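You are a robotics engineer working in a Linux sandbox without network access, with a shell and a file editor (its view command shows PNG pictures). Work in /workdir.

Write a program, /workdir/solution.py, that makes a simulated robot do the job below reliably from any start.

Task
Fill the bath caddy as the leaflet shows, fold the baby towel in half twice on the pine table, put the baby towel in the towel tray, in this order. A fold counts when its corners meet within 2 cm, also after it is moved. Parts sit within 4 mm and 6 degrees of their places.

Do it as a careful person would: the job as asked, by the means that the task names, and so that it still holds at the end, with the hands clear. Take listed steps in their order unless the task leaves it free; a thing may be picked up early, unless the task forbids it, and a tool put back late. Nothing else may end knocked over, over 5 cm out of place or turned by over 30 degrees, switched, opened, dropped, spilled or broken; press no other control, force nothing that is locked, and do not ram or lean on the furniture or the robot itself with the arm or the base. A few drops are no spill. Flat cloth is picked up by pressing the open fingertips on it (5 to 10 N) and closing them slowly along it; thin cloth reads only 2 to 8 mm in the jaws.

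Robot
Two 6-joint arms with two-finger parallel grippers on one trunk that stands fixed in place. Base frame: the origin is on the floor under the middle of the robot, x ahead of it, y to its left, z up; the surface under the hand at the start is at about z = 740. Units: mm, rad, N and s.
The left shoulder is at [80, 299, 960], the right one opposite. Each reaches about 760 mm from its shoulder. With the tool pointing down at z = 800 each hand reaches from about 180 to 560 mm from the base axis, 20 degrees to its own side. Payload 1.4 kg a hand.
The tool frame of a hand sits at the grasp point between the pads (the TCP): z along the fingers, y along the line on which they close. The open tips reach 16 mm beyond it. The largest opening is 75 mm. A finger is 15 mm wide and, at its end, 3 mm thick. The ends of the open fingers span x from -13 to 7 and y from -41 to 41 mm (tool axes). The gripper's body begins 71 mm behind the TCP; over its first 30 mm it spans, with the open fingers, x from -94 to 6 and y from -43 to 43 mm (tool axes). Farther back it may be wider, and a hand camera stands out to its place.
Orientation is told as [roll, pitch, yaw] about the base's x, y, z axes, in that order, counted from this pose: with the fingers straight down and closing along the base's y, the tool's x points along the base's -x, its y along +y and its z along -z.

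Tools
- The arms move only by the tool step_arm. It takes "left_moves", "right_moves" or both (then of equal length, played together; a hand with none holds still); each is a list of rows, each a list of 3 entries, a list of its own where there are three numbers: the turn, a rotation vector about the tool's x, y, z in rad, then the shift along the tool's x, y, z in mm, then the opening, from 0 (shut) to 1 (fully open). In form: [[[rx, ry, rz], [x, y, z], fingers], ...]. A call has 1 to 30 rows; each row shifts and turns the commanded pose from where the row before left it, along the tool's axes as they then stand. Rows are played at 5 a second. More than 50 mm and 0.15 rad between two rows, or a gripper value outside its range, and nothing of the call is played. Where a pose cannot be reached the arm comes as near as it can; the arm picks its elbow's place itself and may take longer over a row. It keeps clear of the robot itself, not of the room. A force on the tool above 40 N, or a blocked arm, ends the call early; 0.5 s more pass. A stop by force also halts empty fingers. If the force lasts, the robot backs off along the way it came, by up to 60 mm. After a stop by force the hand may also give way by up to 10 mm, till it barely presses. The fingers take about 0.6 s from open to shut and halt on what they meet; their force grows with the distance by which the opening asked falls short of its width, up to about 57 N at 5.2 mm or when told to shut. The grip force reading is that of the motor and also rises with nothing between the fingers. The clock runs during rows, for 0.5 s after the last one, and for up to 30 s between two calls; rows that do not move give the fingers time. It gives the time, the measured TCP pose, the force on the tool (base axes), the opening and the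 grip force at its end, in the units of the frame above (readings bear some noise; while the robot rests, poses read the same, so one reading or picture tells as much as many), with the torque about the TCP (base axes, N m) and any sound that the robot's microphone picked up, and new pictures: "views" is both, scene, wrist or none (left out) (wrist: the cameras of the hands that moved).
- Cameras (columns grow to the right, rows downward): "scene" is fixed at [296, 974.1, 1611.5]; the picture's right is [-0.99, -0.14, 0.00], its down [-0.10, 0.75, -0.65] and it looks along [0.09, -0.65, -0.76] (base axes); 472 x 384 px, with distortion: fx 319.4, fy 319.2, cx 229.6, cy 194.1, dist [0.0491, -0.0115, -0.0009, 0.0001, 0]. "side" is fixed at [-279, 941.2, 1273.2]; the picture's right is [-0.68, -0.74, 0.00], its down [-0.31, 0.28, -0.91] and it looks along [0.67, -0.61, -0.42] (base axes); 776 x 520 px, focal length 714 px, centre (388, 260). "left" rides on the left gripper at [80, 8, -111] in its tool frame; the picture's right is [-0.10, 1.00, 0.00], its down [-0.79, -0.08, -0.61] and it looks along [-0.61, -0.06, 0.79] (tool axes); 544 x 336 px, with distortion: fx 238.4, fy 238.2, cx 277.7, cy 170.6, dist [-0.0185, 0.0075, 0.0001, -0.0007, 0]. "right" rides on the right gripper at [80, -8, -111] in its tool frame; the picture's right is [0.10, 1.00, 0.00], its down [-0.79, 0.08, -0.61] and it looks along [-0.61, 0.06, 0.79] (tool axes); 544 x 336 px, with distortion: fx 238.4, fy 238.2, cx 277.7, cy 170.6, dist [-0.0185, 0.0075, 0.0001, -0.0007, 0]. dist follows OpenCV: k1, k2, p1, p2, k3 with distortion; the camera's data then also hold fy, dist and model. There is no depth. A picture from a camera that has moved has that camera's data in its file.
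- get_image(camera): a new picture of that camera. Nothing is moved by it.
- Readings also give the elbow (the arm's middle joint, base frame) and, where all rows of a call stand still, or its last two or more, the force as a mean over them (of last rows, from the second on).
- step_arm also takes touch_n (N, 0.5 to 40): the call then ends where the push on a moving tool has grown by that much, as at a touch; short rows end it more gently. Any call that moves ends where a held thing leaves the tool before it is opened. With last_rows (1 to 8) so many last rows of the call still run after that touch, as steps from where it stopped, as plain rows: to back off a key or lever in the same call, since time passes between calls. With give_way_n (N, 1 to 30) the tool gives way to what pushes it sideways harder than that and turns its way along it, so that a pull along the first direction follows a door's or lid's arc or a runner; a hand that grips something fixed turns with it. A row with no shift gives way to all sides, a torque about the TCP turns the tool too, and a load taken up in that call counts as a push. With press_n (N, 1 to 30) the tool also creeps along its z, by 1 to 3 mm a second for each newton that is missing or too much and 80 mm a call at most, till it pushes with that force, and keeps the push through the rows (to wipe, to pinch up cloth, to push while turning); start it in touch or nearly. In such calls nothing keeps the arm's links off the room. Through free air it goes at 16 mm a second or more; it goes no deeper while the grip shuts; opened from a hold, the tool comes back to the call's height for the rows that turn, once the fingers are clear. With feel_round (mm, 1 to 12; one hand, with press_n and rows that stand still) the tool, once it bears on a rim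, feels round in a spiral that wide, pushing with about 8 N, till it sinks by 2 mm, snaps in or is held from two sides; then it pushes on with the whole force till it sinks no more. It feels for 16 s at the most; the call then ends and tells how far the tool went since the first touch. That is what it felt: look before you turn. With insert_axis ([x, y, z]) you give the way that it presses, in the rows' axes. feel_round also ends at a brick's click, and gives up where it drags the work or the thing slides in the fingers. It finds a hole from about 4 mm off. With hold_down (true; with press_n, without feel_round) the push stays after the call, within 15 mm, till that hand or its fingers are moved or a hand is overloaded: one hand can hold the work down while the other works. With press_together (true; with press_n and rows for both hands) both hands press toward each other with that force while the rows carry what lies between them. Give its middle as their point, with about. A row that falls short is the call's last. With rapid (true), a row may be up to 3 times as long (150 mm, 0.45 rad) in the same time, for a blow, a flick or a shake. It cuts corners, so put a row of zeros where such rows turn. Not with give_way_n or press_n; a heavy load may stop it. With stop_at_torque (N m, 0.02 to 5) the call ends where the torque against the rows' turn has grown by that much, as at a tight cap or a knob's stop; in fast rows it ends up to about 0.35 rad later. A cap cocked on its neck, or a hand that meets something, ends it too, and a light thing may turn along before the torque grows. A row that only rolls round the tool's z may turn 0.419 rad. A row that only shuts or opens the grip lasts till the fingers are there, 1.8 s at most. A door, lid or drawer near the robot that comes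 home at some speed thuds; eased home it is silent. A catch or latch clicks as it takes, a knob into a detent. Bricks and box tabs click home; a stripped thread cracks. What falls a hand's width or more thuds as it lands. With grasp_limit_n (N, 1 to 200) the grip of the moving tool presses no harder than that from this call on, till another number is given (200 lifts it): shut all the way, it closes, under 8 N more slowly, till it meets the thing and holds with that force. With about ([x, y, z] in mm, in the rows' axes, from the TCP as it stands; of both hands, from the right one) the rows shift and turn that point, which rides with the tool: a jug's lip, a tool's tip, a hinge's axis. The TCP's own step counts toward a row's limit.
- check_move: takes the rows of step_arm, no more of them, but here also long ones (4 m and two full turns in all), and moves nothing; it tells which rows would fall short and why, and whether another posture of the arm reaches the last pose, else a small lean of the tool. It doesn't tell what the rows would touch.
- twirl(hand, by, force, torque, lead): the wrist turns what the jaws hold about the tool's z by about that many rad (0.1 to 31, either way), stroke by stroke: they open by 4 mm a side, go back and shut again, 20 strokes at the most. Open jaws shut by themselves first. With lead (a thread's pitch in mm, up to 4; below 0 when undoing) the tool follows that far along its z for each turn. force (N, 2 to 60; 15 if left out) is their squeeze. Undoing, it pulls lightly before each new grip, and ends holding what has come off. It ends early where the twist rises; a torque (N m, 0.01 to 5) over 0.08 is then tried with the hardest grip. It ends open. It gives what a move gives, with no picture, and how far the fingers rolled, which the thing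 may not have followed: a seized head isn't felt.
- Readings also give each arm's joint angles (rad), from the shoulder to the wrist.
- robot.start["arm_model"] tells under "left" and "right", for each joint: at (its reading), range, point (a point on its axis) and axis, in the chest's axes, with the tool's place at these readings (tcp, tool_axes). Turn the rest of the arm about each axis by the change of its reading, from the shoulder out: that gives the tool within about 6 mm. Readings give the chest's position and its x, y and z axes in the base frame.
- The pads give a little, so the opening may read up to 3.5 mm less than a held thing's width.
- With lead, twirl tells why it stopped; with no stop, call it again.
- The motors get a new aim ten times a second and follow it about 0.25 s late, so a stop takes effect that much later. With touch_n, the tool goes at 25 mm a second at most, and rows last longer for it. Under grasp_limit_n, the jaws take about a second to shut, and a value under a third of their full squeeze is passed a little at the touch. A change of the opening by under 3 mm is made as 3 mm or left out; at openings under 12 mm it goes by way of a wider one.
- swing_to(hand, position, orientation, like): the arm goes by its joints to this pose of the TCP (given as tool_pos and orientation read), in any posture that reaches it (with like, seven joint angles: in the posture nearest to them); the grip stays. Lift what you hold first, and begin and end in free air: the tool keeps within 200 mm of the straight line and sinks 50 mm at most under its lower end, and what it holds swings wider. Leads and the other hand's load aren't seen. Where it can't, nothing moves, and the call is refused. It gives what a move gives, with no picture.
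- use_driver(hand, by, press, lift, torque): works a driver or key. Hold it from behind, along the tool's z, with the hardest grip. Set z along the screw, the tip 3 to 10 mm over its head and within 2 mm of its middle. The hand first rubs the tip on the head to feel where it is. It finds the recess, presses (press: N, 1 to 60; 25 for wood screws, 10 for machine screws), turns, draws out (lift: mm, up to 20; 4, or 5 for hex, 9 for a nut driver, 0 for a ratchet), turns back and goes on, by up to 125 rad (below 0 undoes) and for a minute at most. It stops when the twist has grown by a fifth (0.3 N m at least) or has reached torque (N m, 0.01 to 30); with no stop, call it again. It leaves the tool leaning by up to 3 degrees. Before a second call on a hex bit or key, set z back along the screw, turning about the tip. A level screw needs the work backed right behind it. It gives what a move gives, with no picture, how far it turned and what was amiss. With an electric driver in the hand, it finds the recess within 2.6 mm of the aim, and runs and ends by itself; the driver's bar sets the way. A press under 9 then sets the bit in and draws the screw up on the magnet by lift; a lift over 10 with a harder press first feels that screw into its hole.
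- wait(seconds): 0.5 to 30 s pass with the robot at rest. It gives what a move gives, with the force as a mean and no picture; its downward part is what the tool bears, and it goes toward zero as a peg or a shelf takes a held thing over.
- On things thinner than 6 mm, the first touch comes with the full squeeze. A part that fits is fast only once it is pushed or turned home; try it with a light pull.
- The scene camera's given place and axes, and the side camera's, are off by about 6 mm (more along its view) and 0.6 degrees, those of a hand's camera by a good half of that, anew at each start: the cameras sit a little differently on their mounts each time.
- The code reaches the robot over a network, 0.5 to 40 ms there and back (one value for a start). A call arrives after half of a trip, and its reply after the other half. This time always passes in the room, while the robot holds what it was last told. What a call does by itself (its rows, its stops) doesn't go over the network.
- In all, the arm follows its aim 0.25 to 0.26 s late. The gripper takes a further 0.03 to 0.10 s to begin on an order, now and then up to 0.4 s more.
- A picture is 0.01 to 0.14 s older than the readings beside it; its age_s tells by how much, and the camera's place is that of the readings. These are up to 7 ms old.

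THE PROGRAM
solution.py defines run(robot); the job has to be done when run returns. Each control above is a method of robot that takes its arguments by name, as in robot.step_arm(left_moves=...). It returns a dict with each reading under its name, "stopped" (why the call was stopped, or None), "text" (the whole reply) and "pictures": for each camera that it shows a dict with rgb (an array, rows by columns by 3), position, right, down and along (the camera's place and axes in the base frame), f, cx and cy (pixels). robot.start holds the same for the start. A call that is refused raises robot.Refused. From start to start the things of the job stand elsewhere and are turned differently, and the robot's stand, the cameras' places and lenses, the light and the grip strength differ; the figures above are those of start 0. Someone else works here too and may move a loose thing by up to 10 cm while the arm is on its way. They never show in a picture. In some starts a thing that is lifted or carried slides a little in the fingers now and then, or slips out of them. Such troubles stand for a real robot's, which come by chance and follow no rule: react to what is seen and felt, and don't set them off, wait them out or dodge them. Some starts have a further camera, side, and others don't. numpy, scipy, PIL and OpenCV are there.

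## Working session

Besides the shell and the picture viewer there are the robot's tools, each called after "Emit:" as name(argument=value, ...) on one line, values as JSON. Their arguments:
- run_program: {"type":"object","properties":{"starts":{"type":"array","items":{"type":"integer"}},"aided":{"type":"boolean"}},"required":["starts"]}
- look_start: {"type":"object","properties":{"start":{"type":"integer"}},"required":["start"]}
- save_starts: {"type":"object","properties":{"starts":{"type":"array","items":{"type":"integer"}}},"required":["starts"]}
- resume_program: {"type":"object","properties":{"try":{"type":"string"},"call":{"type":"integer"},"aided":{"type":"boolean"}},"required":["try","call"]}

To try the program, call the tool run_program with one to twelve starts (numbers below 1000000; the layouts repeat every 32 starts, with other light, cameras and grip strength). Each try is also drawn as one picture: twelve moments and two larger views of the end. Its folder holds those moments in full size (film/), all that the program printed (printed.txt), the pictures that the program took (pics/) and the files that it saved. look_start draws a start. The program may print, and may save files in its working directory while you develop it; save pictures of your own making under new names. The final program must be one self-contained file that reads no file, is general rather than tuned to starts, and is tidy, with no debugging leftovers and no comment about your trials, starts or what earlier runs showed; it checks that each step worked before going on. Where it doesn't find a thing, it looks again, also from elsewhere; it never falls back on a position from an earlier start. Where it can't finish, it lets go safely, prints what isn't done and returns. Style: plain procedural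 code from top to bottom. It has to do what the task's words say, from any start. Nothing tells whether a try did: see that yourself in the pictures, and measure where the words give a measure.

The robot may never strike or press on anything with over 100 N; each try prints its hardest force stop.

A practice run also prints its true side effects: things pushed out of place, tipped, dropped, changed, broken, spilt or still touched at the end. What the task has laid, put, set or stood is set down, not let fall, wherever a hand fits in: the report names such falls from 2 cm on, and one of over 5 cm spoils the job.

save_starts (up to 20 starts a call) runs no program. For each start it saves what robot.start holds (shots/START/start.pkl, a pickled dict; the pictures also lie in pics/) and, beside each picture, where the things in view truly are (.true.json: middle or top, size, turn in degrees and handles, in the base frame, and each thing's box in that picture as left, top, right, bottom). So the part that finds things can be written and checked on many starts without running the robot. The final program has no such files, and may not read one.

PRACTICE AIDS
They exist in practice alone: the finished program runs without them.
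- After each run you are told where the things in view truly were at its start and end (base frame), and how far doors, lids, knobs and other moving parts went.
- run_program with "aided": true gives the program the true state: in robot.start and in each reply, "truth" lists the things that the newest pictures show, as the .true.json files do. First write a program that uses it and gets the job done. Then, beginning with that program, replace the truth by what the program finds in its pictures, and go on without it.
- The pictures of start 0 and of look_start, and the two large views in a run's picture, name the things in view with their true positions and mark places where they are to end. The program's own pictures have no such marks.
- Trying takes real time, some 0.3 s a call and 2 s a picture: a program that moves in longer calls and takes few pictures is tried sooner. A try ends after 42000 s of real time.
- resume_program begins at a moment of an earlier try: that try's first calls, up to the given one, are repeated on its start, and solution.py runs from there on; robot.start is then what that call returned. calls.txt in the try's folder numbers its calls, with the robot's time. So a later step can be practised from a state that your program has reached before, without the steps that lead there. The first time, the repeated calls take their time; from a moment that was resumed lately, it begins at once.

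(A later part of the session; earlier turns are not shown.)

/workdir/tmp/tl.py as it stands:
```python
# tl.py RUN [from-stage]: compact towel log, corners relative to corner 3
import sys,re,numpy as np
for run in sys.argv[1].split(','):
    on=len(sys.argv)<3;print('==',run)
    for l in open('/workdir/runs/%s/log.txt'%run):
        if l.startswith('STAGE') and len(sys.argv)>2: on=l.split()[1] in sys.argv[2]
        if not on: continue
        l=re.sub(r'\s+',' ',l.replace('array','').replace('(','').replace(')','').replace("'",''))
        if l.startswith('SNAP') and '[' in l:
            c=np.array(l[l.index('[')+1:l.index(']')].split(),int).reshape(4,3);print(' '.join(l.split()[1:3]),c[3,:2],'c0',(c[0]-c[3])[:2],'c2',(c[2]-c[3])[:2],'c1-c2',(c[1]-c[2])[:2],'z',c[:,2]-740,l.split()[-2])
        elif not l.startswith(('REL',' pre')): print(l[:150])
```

View /workdir/tmp/a.png

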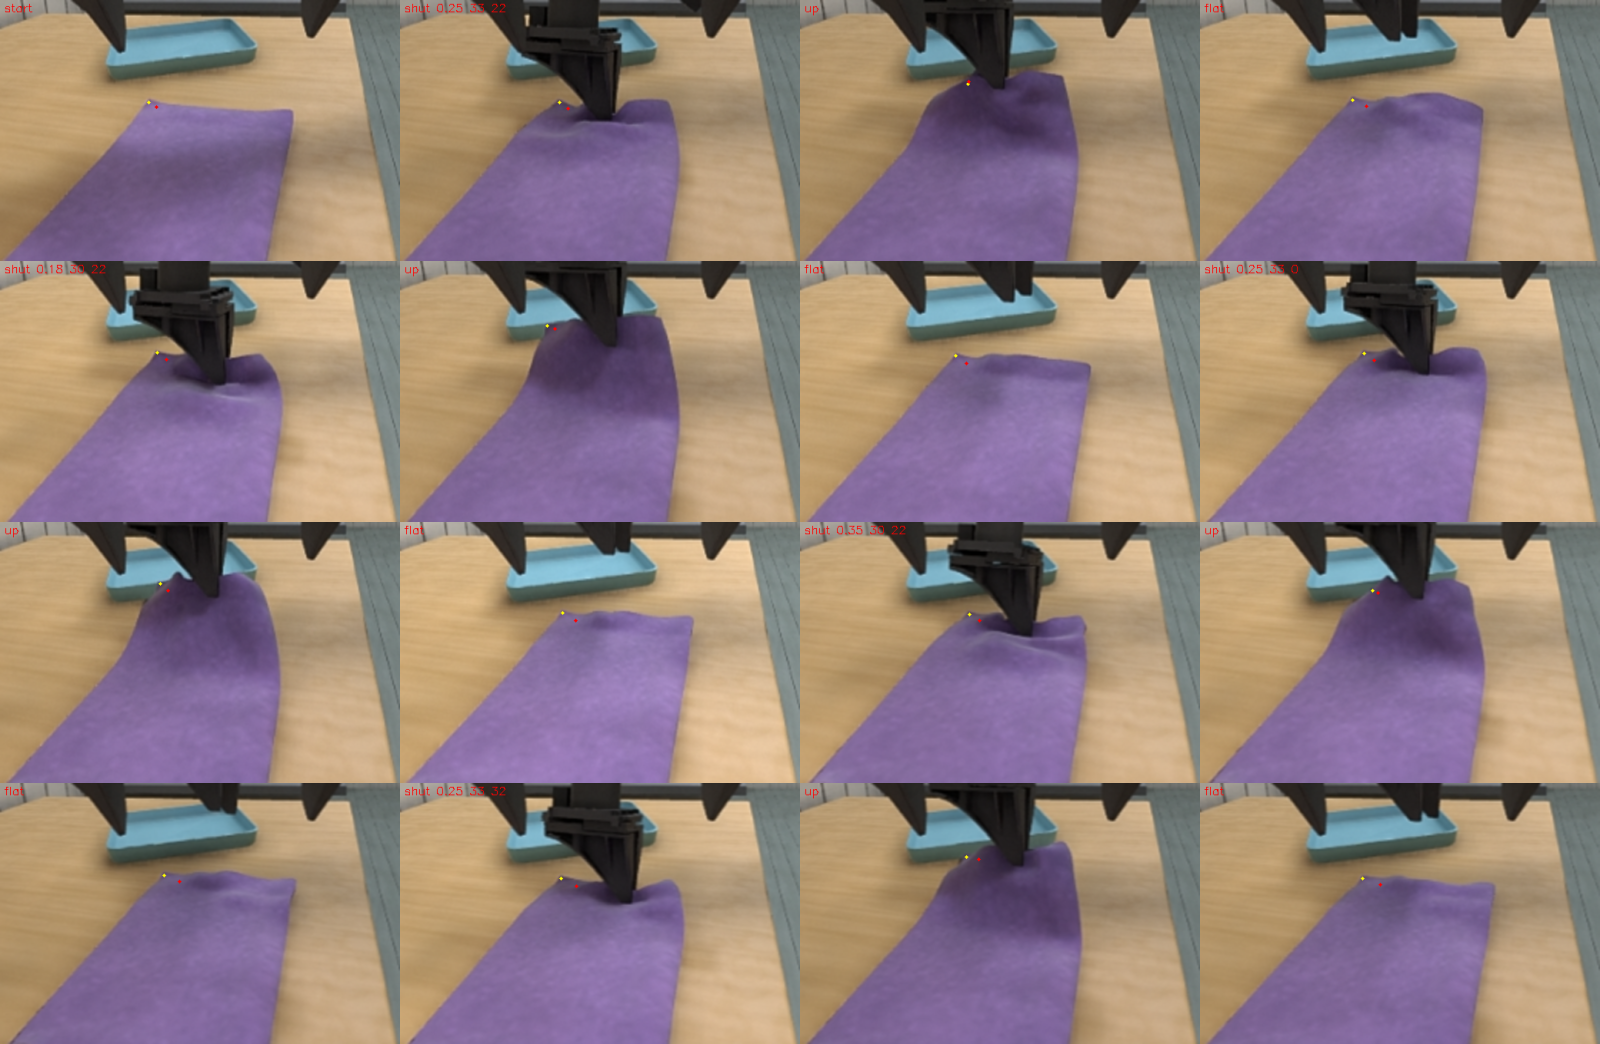

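```bash
cd /workdir
python3 tmp/tl.py 056_start26,056_start19,056_start18,056_start23 2 | grep -v "EDGE\|CARRY\|BOX\|TRAY\|STAGE"; cat dev/spy.py
```

```text
== 056_start26
 GRIP 165 [7.1] [r, [-1.5, 1.3, -0.1], [ 3.3, 30.9]] 
grip 166 [467 223] c0 [-7  1] c2 [-32   0] c1-c2 [ 1 15] z [ 8 12 22  3] 786.0
carry 168 [476 203] c0 [-7  1] c2 [-31  -2] c1-c2 [-1 17] z [ 9 12 22  3] 785.0
carry 170 [ 652 -119] c0 [-4  6] c2 [-11   0] c1-c2 [-3 32] z [ 8 12 17  3] 827.0
carry 172 [ 591 -230] c0 [-5  5] c2 [-12  -4] c1-c2 [-3 34] z [13 17 24  7] 776.0
tray 176 [ 592 -229] c0 [-4  5] c2 [-12  -4] c1-c2 [-3 34] z [13 17 23  7] 776.0
== 056_start19
 GRIP 173 [6.8] [r, [-2.6, -0.2, -3. ], [-1.9, 29.5]] 
grip 174 [505 166] c0 [-8  0] c2 [-26  -5] c1-c2 [-5 20] z [10 15 22  3] 774.0
carry 176 [509 145] c0 [-8 -1] c2 [-26  -5] c1-c2 [-5 20] z [10 15 22  3] 778.0
carry 178 [683 -89] c0 [-5  4] c2 [-19   3] c1-c2 [ 0 26] z [ 9 14 18  3] 831.0
carry 180 [ 652 -190] c0 [-4  1] c2 [-15  -1] c1-c2 [-5 23] z [14 19 25  7] 780.0
tray 184 [ 652 -190] c0 [-4  2] c2 [-15  -2] c1-c2 [-5 25] z [14 19 25  7] 776.0
== 056_start18
 GRIP 191 [7.9] [r, [-2.6, -1.1, 0.9], [10.6, 31.2]] 
grip 192 [470 253] c0 [-4  4] c2 [-44   3] c1-c2 [17 13] z [11  4 23  3] 785.0
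carry 194 [474 233] c0 [-4  4] c2 [-44   3] c1-c2 [17 13] z [11  4 23  3] 785.0
carry 196 [432  70] c0 [-5  5] c2 [-44   3] c1-c2 [16 12] z [10  3 21  3] 834.0
carry 198 [455 -49] c0 [-4  3] c2 [-30  -5] c1-c2 [ 3 18] z [15 12 28  7] 782.0
tray 202 [455 -47] c0 [-4  4] c2 [-28  -5] c1-c2 [ 1 18] z [15 12 29  7] 776.0
== 056_start23
 GRIP 164 [6.2] [r, [-1.7, -0.3, -0.2], [-4. , 29.3]] 
grip 165 [465 148] c0 [-5 10] c2 [-20  -3] c1-c2 [18 15] z [ 8 13 23  3] 786.0
carry 167 [466 130] c0 [-5 10] c2 [-21  -4] c1-c2 [19 16] z [ 8 13 23  3] 785.0
carry 169 [589 -97] c0 [ 0 12] c2 [-12   0] c1-c2 [16 14] z [ 7 12 22  3] 829.0
carry 171 [ 551 -216] c0 [-1  8] c2 [-10  -5] c1-c2 [12 17] z [12 17 27  7] 779.0
tray 175 [ 552 -216] c0 [-1  8] c2 [-10  -4] c1-c2 [11 17] z [12 17 26  7] 774.0

# ---- dev logging by wrapping
import functools,traceback
NAMES={'first divider':'caddy divider','second divider':'caddy divider','soap':'baby soap','duck':'little duck','thermometer':'bath thermometer','hairbrush':'baby hairbrush'}
G=Record(robot=None,truth=[],world=None,pic=0)
def true_of(thing,near=None):
    c=[t for t in G.truth if t['name']==NAMES.get(thing.name,thing.name)]
    if not c: return None
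    return min(c,key=lambda t:np.linalg.norm(np.array(t['centre'])-near)) if near is not None else c[0]
def centre_of(thing):
    pts=np.vstack([p for p,_ in thing.parts]);c=pts.max(0)/2+(0.5 if 'jar' in thing.name else -.5 if 'brush' in thing.name else .2 if 'divider' in thing.name else 0)
    return c*[0,0,1]+([3,0,0] if 'brush' in thing.name else 0)
def err(thing,pose):
    if pose is None: return 'None'
    c=placed(centre_of(thing),pose);t=true_of(thing,c)
    if t is None: return 'notruth'
    e=c-t['centre'];s='e%.0f,%.0f,%.0f'%tuple(e)
    if thing.alike<3: s+=' y%.0f'%np.degrees(wrap(yaw_of(pose[1])-np.radians(t['yaw']),2*np.pi/thing.alike))
    return s+' t%.0f/%s'%(np.degrees(np.arccos(min(pose[1][2,2],1))),t.get('tilt'))
def in_caddy_true(thing):
    c=[t for t in G.truth if t['name']=='bath caddy']
    if not c: return 'nocaddy'
    c=c[0];cp=(np.array([*c['centre'][:2],740.]),rot_z(np.radians(c['yaw'])));pl=place_of(cp,thing);w=placed(centre_of(thing),pl);t=true_of(thing,w)
    if t is None: return 'unseen'
    return 'TRUE off %s yaw %.0f tilt %s'%((t['centre']-w)@cp[1],np.degrees(wrap(np.radians(t['yaw']-c['yaw']),2*np.pi/thing.alike)) if thing.alike<3 else 0,t.get('tilt'))
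def spy(name,after=None,before=None):
    f=globals()[name]
    @functools.wraps(f)
    def g(*a,**k):
        if before: before(*a,**k)
        r=f(*a,**k)
        if after: after(r,*a,**k)
        return r
    globals()[name]=g
LASTFIT=[]
def _look(r,arm):
    G.truth=G.robot.last.get('truth',[]);G.view=r;r.n=G.robot.n
    if KEEP: pickle.dump((pack(r),G.truth),open('v%d.pkl'%r.n,'wb'))
KEEP=True
def pack(v):
    d={k:x for k,x in vars(v).items() if k in('rgb','hidden','p','R','focal','centre','dist','tool','angles')};d['rgb']=cv2.imencode('.png',v.rgb)[1];d['hidden']=cv2.imencode('.png',v.hidden.astype(np.uint8))[1];return d
spy('look',_look)
spy('fit_outline',lambda r,*a,**k:LASTFIT.append('s%.2f n%d'%r[1:]))
spy('fit_caddy',lambda r,*a,**k:LASTFIT.append('cs%.2f n%d'%r[1:3]))
V=1
def _refit(r,views,world,thing,*a):
    if thing is G.thing or r<.3: P('  refit',G.robot.n,thing.name,'%.2f'%r,LASTFIT[-1],err(thing,thing.pose))
G.thing=None
spy('refit',_refit)
spy('see_in_hand',lambda r,view,world,thing,grasp,held:P('  SLID' if r[1] else '  hand',G.robot.n,LASTFIT[-2:],err(thing,compose(view.tool,r[0])),'d',r[0][0]-held[0],rot_vector(r[0][1]@held[1].T)*1e3,'w',G.robot.arms[0].width),lambda *a:LASTFIT.clear())
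spy('likeliest_error',lambda r,ray,misses,rim:P('  AIM',r,len(misses)) if misses else None)
def _sb(arm,p,R,about,depth): G.m0=miss(arm,p,R,about)
spy('sink',lambda r,arm,p,R,about,depth:P('  SINK',G.robot.n,'h %.1f'%(depth-1+r[2]),'miss',G.m0,'at',r[:2],'end',-miss(arm,p,R,about)[:2]),_sb)
spy('see_caddy',lambda r,view,world,caddy,*a:P('  caddy',LASTFIT[-1],(r[0]-caddy[0],rot_vector(r[1]@caddy[1].T)*1e3)))
spy('move',lambda r,arm,p,R,back=None,**k:P('  move',G.robot.n,r) if back is not None and np.linalg.norm(r)>2 else None)
def _nm(r,arm,world,thing):
    m,pl=r;G.thing=m;P('PLAN',G.robot.n,m.name,'final' if pl.final else pl.goal[0],'c%.0f'%pl.cost,pl.grasp.key[:2],'l%.1f'%LEANS[pl.grasp.key[2]],m.pose[0])
spy('next_move',_nm)
spy('pick_up',lambda r,arm,world,thing,grasp:P(' picked',G.robot.n,r is not None,'w',arm.width,LASTFIT[-1:],None if r is None else (placed(thing.pose[0],invert(tool_pose(arm)))-r[0])))
spy('let_go',None,lambda arm,world,thing,grasp:P(' letgo',G.robot.n,'z %.1f'%(thing.pose[0][2]-744),G.robot.last.get(arm.hand+'_force')))
spy('sits_right',lambda r,views,world,thing:P(' SITS' if len(views)==1 else ' FINAL',G.robot.n,thing.name,r,LASTFIT[-1],None if thing.pose is None else (placed(centre_of(thing),compose(invert(world.caddy),thing.pose))-thing.place-centre_of(thing),round(np.degrees(wrap(yaw_of(thing.pose[1])-yaw_of(world.caddy[1])))),'t%.0f'%np.degrees(np.arccos(min(thing.pose[1][2,2],1)))),in_caddy_true(thing)))
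def _survey(r,arm,world):
    G.truth=G.robot.get_image(camera='scene').get('truth',[])
    P('survey',G.robot.n,[(t.name[:5],err(t,t.pose)) for t in world.things if not t.placed],world.leaflet[0])
spy('survey',_survey)
spy('fill_in',None,lambda arm,world,thing:P('==',thing.name,'mark',mark(G.robot)))
def started(robot):
    import os,glob
    G.robot=robot
def auto_resume(robot):
    """find the state file of the resumed moment from RESUME table"""
    import glob,os
    p=np.array(robot.start['left_tool_pos']);best=None
    for run,n in RESUME:
        r,L,Rt=resume(robot,run,n);d=np.linalg.norm(forward(as_drawn(L),L.q)[0]-p)
        if best is None or d<best[0]: best=(d,r,L,Rt,run,n)
    P('resumed',best[0],best[4:]);G.robot=best[1]
    for a in best[2:4]: a.robot=best[1]
    return best[1:4]
_follow=follow
def follow(*tracks,**k):
    r=_follow(*tracks,**k);arm,ps=tracks[0]
    if arm.hand=='left' and G.thing is not None:
        e=forward(arm,ps[-1]+arm.offsets)[0]-tool_pose(arm)[0]
        if k.get('settle'): print(json.dumps([G.robot.n,list(ps[-1]),list(ps[-5]),list(arm.q),list(arm.command),list(gear_angles(arm)),list(e)]),file=_g,flush=True)
    return r
_g=open('land.txt','w')

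spy('recover',None,lambda arm,world:P('RECOVER',G.robot.n,G.thing.name,str(sys.exc_info()[1])[:90],tool_pose(arm)[0],[(t['centre'],t.get('tilt'),t.get('yaw')) for t in G.robot.get_image(camera='scene').get('truth',[]) if t['name']==NAMES.get(G.thing.name,G.thing.name)]))

spy('regain_command',None,lambda arm,reply:P('REGAIN',G.robot.n,arm.hand,reply['stopped'],(arm.command-arm.q)*1e3))
```

```bash
cd /workdir && ls && wc -l src/* && cat src/p7_towel.py
```

```text
dev
pics
runs
shots
solution.py
src
src_049
src_050
src_051
src_053
start0
tmp
   21 src/p0_head.py
  340 src/p1_arm.py
   29 src/p1b_solids.py
  270 src/p2_cam.py
  164 src/p3_see.py
  151 src/p4_things.py
  213 src/p5_plan.py
  420 src/p6_caddy.py
  317 src/p7_towel.py
 1925 total


# ---------------------------------------------------------- seeing the towel
# An edge's frame lies at its middle, with x into the cloth.

TOWEL_LENGTH, TOWEL_WIDTH = 338.0, 260.0
TOWEL_SHAPES = [(345, 260), (175, 266), (178, 138)]
TRAY_SOLID = (0, 0, 116, 96, 18, 0, 30)


def patch_box(views, colour, height):
    """The frame and the size of the least rectangle round the largest patch of a colour on a level, or None."""
    centre = np.array([450.0, -50.0])
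    charts = [from_above(view, colour_map(view, colour), centre, (800, 1200), TABLE + height, 2.0) for view in views]
    share = sum(chart * seen for chart, seen in charts) / (sum(seen for _, seen in charts) + 0.01)
    rims = cv2.findContours(cv2.morphologyEx(np.uint8(share > 0.4), cv2.MORPH_OPEN, np.ones((3, 3))), cv2.RETR_EXTERNAL, cv2.CHAIN_APPROX_NONE)[0]
    rims = [rim for rim in rims if cv2.contourArea(rim) > 2000]
    if not rims:
        return None
    rim = max(rims, key=cv2.contourArea)
    R = rot_z(wrap(np.radians(cv2.minAreaRect(rim)[2]), np.pi / 2))
    points = (centre + 2 * rim[:, 0] - np.array(share.shape[::-1]) + 1) @ R[:2, :2]
    return (R @ np.r_[(points.min(0) + points.max(0)) / 2, TABLE], R), np.ptp(points, axis=0) + 2


def edge_of(frame, size, quarter, height):
    """An edge of a rectangle and its half length: the near, right, far or left one for quarter 0 to 3."""
    R = frame[1] @ rot_z(quarter * np.pi / 2)
    return (frame[0] - R[:, 0] * size[quarter % 2] / 2 + height * UP, R), size[1 - quarter % 2] / 2


def cloth_ends(view, spots, outward, search, screens):
    """How far out from each spot the picture shows the cloth to end, and where it shows that plainly."""
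    offsets = np.arange(-search - 6, search + 6.01, 0.5)
    points = spots[:, None] + offsets[:, None] * outward
    pixels = project(view, points).reshape(*points.shape[:2], 2)
    seen = in_sight(view, pixels) & ~screened(view.p, points.reshape(-1, 3), screens).reshape(points.shape[:2])
    cloth, unseen = np.cumsum(sample(colour_map(view, "purple"), pixels), 1), np.cumsum(~seen, 1)
    drop = (2 * cloth[:, 12:-12] - cloth[:, :-24] - cloth[:, 24:]) / 12 * (unseen[:, 24:] == unseen[:, :-24])
    return offsets[12 + drop.argmax(1)], drop.max(1) > 0.6


def see_edge(views, edge, half, screens, search=35):
    """An edge of the towel and its half length, as pictures show it and the two edges beside it; None if they don't."""
    for reach in (search, 12):
        lines = [(np.array([[0, y, 0] for y in np.linspace(15 - half, half - 15, 24)]), np.array([-1, 0, 0]))]
        lines += [(np.array([[x, side * half, 0] for x in range(15, 100, 7)]), np.array([0, side, 0])) for side in (1, -1)]
        rows = []
        for (spots, outward), view in product(lines, views):
            found, plain = cloth_ends(view, placed(spots, edge), edge[1] @ outward, reach, screens)
            rows += [[*outward[:2], abs(outward[1]), np.cross(spot, outward)[2] * 1e-3, gap] for spot, gap in zip(spots[plain], found[plain])]
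        rows = np.reshape(rows, (-1, 5))
        if (rows[:, 2] == 0).sum() < 6 or (rows[:, 2] == 1).sum() < 4:
            return None
        step = robust_step(rows[:, :4], -rows[:, 4], reach / 6, np.diag(1 / np.square([40, 40, 5, 100])), np.zeros(4))[0]
        edge, half = compose(edge, (np.r_[step[:2], 0], rot_z(step[3] * 1e-3))), half + step[2]
    return edge, half


def hover_at(arm, world, point):
    """Go to high above a point, with the camera on the table ahead."""
    lean = np.interp(np.linalg.norm(point[:2] - shoulder(arm)[:2]), [260, 390, 450, 510], [-0.08, 0.14, 0.28, 0.48])
    R = rot_z(heading(arm, point)) @ rot_y(-lean) @ tool_axes(-heading(arm, point))
    follow((arm, travel(arm, world, (np.r_[point[:2], 990], R))), rest=2)


def view_table(arm, world, place):
    hover_at(arm, world, np.array(place, float))
    return look(arm)


def see_towel(world):
    """The towel's outline in pictures from both hands, and how often that shows it to be folded (None: crumpled)."""
    views = []
    for places in ([(250, 270), (250, -160)], [(390, 200), (390, -90)], [(300, 420), (330, -330)]):
        views += [view_table(arm, world, place) for arm, place in zip(world.arms, places)]
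        box = patch_box(views, "purple", 8)
        if box and len(views) > 2:
            folds = [k for k, shape in enumerate(TOWEL_SHAPES) if np.abs(box[1] - shape).max() < 28]
            return Record(views=views, frame=box[0], size=box[1], folds=folds[0] if folds else None)
    raise Trouble("the towel was not found")


def towel_edge(world, towel, quarter):
    height = (3, 7, 14)[towel.folds]
    found = see_edge(towel.views, *edge_of(*patch_box(towel.views, "purple", height), quarter, height), obstacles(world))
    if found is None:
        raise Trouble("the towel's edge was not seen")
    return found


def see_tray(arm, world):
    """Find the tray; its frame has x along its long sides."""
    views = []
    for place in [(330, -250), (400, -330), (400, -150), (270, -400), (480, -280)]:
        views.append(view_table(arm, world, place))
        box = patch_box(views, "sky", 28)
        if box and np.abs(np.sort(box[1])[::-1] - np.multiply(TRAY_SOLID[2:4], 2)).max() < 14:
            (p, R), size = box
            world.stands["tray"] = ((p, rot_z(wrap(yaw_of(R) + (size[0] < size[1]) * np.pi / 2, np.pi))), [TRAY_SOLID])
            return world.stands["tray"][0]
    raise Trouble("the towel tray was not found")


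# --------------------------------------------------------- handling the towel
# An edge is taken between one finger on the cloth and one on the table beside it.
# The hand is placed by a point of its own, most often the pinch between the tips.

PINCH = np.array([1.0, 0.0, 12.0])
TILTS = np.arange(-0.7, 0.71, 0.05)


def cloth_pose(arm, solids, point, inward, scoop, splay, scoops=TILTS, opening=None):
    """The tool's pose for a pinch at a point, with the jaws closing along inward, and how awkward it is. The tips tilt
    inward by one of scoops, best by scoop, and toward the other hand as nearly by splay as reach and solids allow.
    With an opening, the inner tip is over the point and the lower one on the table."""
    across = np.cross(UP, inward)
    sense = np.sign(across[0] if abs(across[0]) > 0.7 else -arm.side * across[1])
    upright, spheres = tool_axes(np.arctan2(sense * across[1], sense * across[0])), hand_spheres(opening) if opening else PALM
    best = Record(cost=np.inf)
    for dislike, ahead, aside in sorted((16 * (ahead - scoop) ** 2 + 9 * (aside + arm.side * splay) ** 2, ahead, aside)
                                        for ahead in scoops for aside in TILTS):
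        if dislike > best.cost:
            break
        R = rot(np.cross(ahead * inward + aside * across, UP)) @ upright
        p = point - R @ PINCH
        if opening:
            tips = [R @ [1, side * (opening / 2 + 1.5), 16] for side in (-sense, sense)]
            p = np.r_[(point - tips[0])[:2], TABLE + 1 - min(tips[0][2], tips[1][2])]
        q = motors_for(arm, p, R)
        if slack(q) > 0.06:
            body = arm_spheres(arm, q, spheres)
            gap = min(clearance(body, solids), lowest(body[-len(PALM) - 3:]) - TABLE - 15)
            cost = dislike + (max(1.05 - elbow_bend(arm, q), 0) / 0.3) ** 2 + max(4 - gap, 0) ** 2
            best = Record(cost=cost, pose=(p, R)) if cost < best.cost else best
    if np.isinf(best.cost):
        raise Trouble("the towel is out of reach")
    return best


def beside(world, arm, pose):
    """The solids in the way of one arm while the other holds a pose, if any."""
    spheres = [] if pose is None else arm_spheres(arm, motors_for(arm, *pose), PALM) + [0, 0, 0, 10]
    return gather(bodies(world) + [((np.array([x, y, z]), np.eye(3)), [(0, 0, r, r, r, -r, r)]) for x, y, z, r in spheres])


def glide(arms, paths, step=18.0, **options):
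    """Take each arm's pinch straight through the poses of its path, all arms in step."""
    ways, postures = [[tool_pose(arm), *path] for arm, path in zip(arms, paths)], [[] for _ in arms]
    for k in range(1, len(ways[0])):
        count = max(len(line(arm, way[k - 1], way[k], step, PINCH)) for arm, way in zip(arms, ways))
        for arm, way, run in zip(arms, ways, postures):
            run += line(arm, way[k - 1], way[k], step, PINCH, count)
    return follow(*zip(arms, postures), **options)


def set_jaws(arms, opening):
    """Go to an opening at once. A halt because the cloth moves in the jaws does no harm."""
    for _ in range(2):
        try:
            return play([(arm, [arm.command] * 2, [opening / 75] * 2) for arm in arms], grasp_limit_n=200)
        except Trouble as trouble:
            print("While working the jaws: %s" % trouble)


def lifted(pose, height):
    return pose[0] + height * UP, pose[1]


def hover_over(arms, world, poses, grip):
    """Bring the open hands over poses; two hands come from the sides."""
    for arm, (p, R) in list(zip(arms, poses))[::-1]:
        arm.grip = grip.opening / 75
        wide = lifted((p + [10, 50 * arm.side, 0], R), 140) if len(arms) > 1 else lifted((p, R), 70)
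        follow((arm, travel(arm, world, wide)), rest=2)
    if len(arms) > 1:
        glide(arms, [[lifted(pose, 130), lifted(pose, 70)] for pose in poses], step=25, rest=2)


def press_on(arms, poses, depth):
    """From above, press the fingertips on the cloth."""
    glide(arms, [[lifted(pose, 10)] for pose in poses], step=10, learn=0.6)
    glide(arms, [[(p - depth * (UP + 0.3 * rot_z(heading(arm, p))[:, 0]), R)] for arm, (p, R) in zip(arms, poses)], step=6, learn=0)


def release(arms, opening):
    """Let the cloth go and rise from it."""
    set_jaws(arms, opening)
    glide(arms, [[lifted(tool_pose(arm), 30)] for arm in arms], step=10, learn=0)
    glide(arms, [[lifted(tool_pose(arm), 50)] for arm in arms], step=25, learn=0)


def edge_grips(arms, world, edge, grip):
    """For each arm, the pose in which it presses on the cloth inside an edge, and its cost."""
    grips = []
    for arm in arms:
        point = placed(np.array([grip.bite, arm.side * grip.apart / 2, 0]), edge)
        solids = beside(world, arms[0], grips[0].pose if grips else None)
        grips.append(cloth_pose(arm, solids, point, edge[1][:, 0], grip.scoop, grip.splay, [grip.scoop], grip.opening))
    return grips


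def stand_back(world, busy):
    for arm in world.arms:
        if all(arm is not other for other in busy):
            hover_at(arm, world, shoulder(arm) + [190, 60 * arm.side, 0])


def take_edge(arms, world, found, grip):
    """Look at an edge of the towel from close by and grip it. Gives its frame."""
    stand_back(world, arms)
    hover_over(arms, world, [way.pose for way in edge_grips(arms, world, found[0], grip)], grip)
    close = see_edge([look(arm) for arm in arms], *found, obstacles(world), 20)
    if close is None or np.linalg.norm(close[0][0] - found[0][0]) > 15:
        raise Trouble("the towel is not where it was")
    press_on(arms, [way.pose for way in edge_grips(arms, world, close[0], grip)], grip.depth)
    set_jaws(arms, 0)
    if any(arm.width < grip.least for arm in arms):
        raise Trouble("the towel's edge was not caught")
    return close[0]


def carry(arms, world, grip, frame, knots):
    """Take the held edge through knots (x, y, height, scoop) of a frame whose x points into the cloth as it lay."""
    paths, level = [], (np.r_[frame[0][:2], TABLE], frame[1])
    for arm in arms:
        paths.append([cloth_pose(arm, beside(world, arms[0], paths[0][k] if paths else None),
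                                 placed(np.array([x, y + arm.side * grip.taut / 2, height]), level), frame[1][:, 0], scoop, grip.splay).pose
                      for k, (x, y, height, scoop) in enumerate(knots)])
    glide(arms, paths, learn=0)
    if any(arm.width < 0.6 * grip.least for arm in arms):
        raise Trouble("the towel slipped out of the fingers")


# ---------------------------------------------------------- folding the towel
# The first fold leaves the top layer a little to the left, because the second
# fold takes more cloth from its outer layer than from its inner one.

SINGLE = Record(opening=36.0, bite=24.0, scoop=0.1, splay=0.15, depth=9.0, least=1.2, apart=222.0, taut=230.0)
DOUBLE = Record(opening=44.0, bite=33.0, scoop=0.25, splay=0.0, depth=9.0, least=3.2, apart=0.0, taut=0.0)
FOURFOLD = Record(opening=50.0, bite=28.0, scoop=0.3, splay=0.0, depth=9.0, least=6.0, apart=0.0, taut=0.0)
STAGGER = 8.0
HEM = 27.0
CLEAR_OF_TRUNK = 230.0


def slide_out(world, frame, distance):
    """Press the open fingertips on the flat towel and slide it away from the robot."""
    arm = world.arms[0] if frame[0][1] > 0 else world.arms[1]
    start = placed(np.array([30, 18, 0]), frame)
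    poses = [cloth_pose(arm, obstacles(world), point, frame[1][:, 1], 0, 0, [0], SINGLE.opening).pose
             for point in (start, start + [distance, 0, 0])]
    stand_back(world, [arm])
    hover_over([arm], world, poses[:1], SINGLE)
    press_on([arm], poses[:1], 6)
    glide([arm], [[lifted(poses[1], -6)]], step=8, learn=0)
    release([arm], SINGLE.opening)


def free_lane(world, fold):
    """How far to the side of a fold line's frame the folded towel has most room, also for a finger at its right."""
    solids = obstacles(world)
    rims = [(np.array([[x, y, 5, 0] for x in range(first, last, 10)], float), wanted)
            for first, last, y, wanted in [(-40, 180, 130 + STAGGER, 14), (-40, 180, -130, 10), (65, 100, -130, 36)]]

    def crowding(shift):
        gaps = [wanted - clearance(np.c_[placed(rim[:, :3] + [0, shift, 0], fold), rim[:, 3]], solids) for rim, wanted in rims]
        return np.square(np.maximum(gaps, 0)) @ [1, 1, 0.25] + 0.02 * shift ** 2
    return min(range(-40, 41, 2), key=crowding)


def fold_away(world, towel):
    """The first fold: both hands take the near edge, draw the towel flat and lay that edge on the far one."""
    arms, found = world.arms, towel_edge(world, towel, 0)
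    nearest = found[0][0][0] - SINGLE.apart / 2 * abs(found[0][1][1, 0])
    if nearest < CLEAR_OF_TRUNK:
        return slide_out(world, towel.frame, CLEAR_OF_TRUNK + 25 - nearest)
    p, R = take_edge(arms, world, found, SINGLE)
    held = np.mean([placed(placed(PINCH, tool_pose(arm)), invert((p, R)))[0] for arm in arms])
    fold = np.clip(p[0], 297, 320) + SINGLE.apart / 2 * abs(R[1, 0]) - p[0]
    lane = free_lane(world, (np.r_[(p + fold * R[:, 0])[:2], TABLE], R))
    carry(arms, world, SINGLE, (p, R), [(held, 0, 20, 0.05), (fold - 65, lane / 2, 25, 0), (fold - 65, lane, 166, 0)])
    guess = p + R @ [fold + TOWEL_LENGTH / 2, lane, 0], R @ rot_z(np.pi)
    p, R = (see_edge([look(arm) for arm in arms], guess, TOWEL_WIDTH / 2, obstacles(world), 45) or [guess])[0]
    carry(arms, world, SINGLE, (p, R @ rot_z(np.pi)), [(x, STAGGER, height, 0) for x, height in ((-169, 158), (-70, 88), (-HEM, 43))])
    release(arms, 52)


def fold_aside(world, towel):
    """The second fold: one hand takes the middle of the right edge and lays it on the left one."""
    def awkwardness(arm):
        try:
            lay = placed(np.array([TOWEL_WIDTH - HEM, 0, 45]), found[0])
            return edge_grips([arm], world, found[0], DOUBLE)[0].cost + cloth_pose(arm, obstacles(world), lay, found[0][1][:, 0], -0.15, 0).cost
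        except Trouble:
            return np.inf

    found = towel_edge(world, towel, 1)
    arm = min(world.arms, key=awkwardness)
    p, R = take_edge([arm], world, found, DOUBLE)
    carry([arm], world, DOUBLE, (p, R), [(10, 0, 12, 0.25), (65, 0, 65, 0), (125, 0, 118, 0)])
    guess = p + R[:, 0] * TOWEL_WIDTH, R @ rot_z(np.pi)
    p, R = (see_edge([look(arm)], guess, TOWEL_LENGTH / 4, obstacles(world), 30) or [guess])[0]
    carry([arm], world, DOUBLE, (p, R @ rot_z(np.pi)), [(x - STAGGER / 2, 0, height, -0.15) for x, height in ((-60, 90), (-HEM, 52))])
    release([arm], 52)


def put_in_tray(world, towel):
    """Take the folded towel by its back and draw it over the rim into the tray."""
    arm = world.arms[1]
    p, R = see_tray(arm, world)
    tray = p, R @ rot_z(np.pi / 2)
    back = take_edge([arm], world, towel_edge(world, towel, 1), FOURFOLD)
    carry([arm], world, FOURFOLD, back, [(-15, 0, 22, 0.3)])
    carry([arm], world, FOURFOLD, tray, [(150, 0, 70, 0.3), (100, 0, 80, 0.3)])
    carry([arm], world, FOURFOLD, tray, [(40, 0, 76, 0.3), (-25, 0, 52, 0.3), (-62, 0, 24, 0.2)])
    release([arm], arm.width + 22)
```

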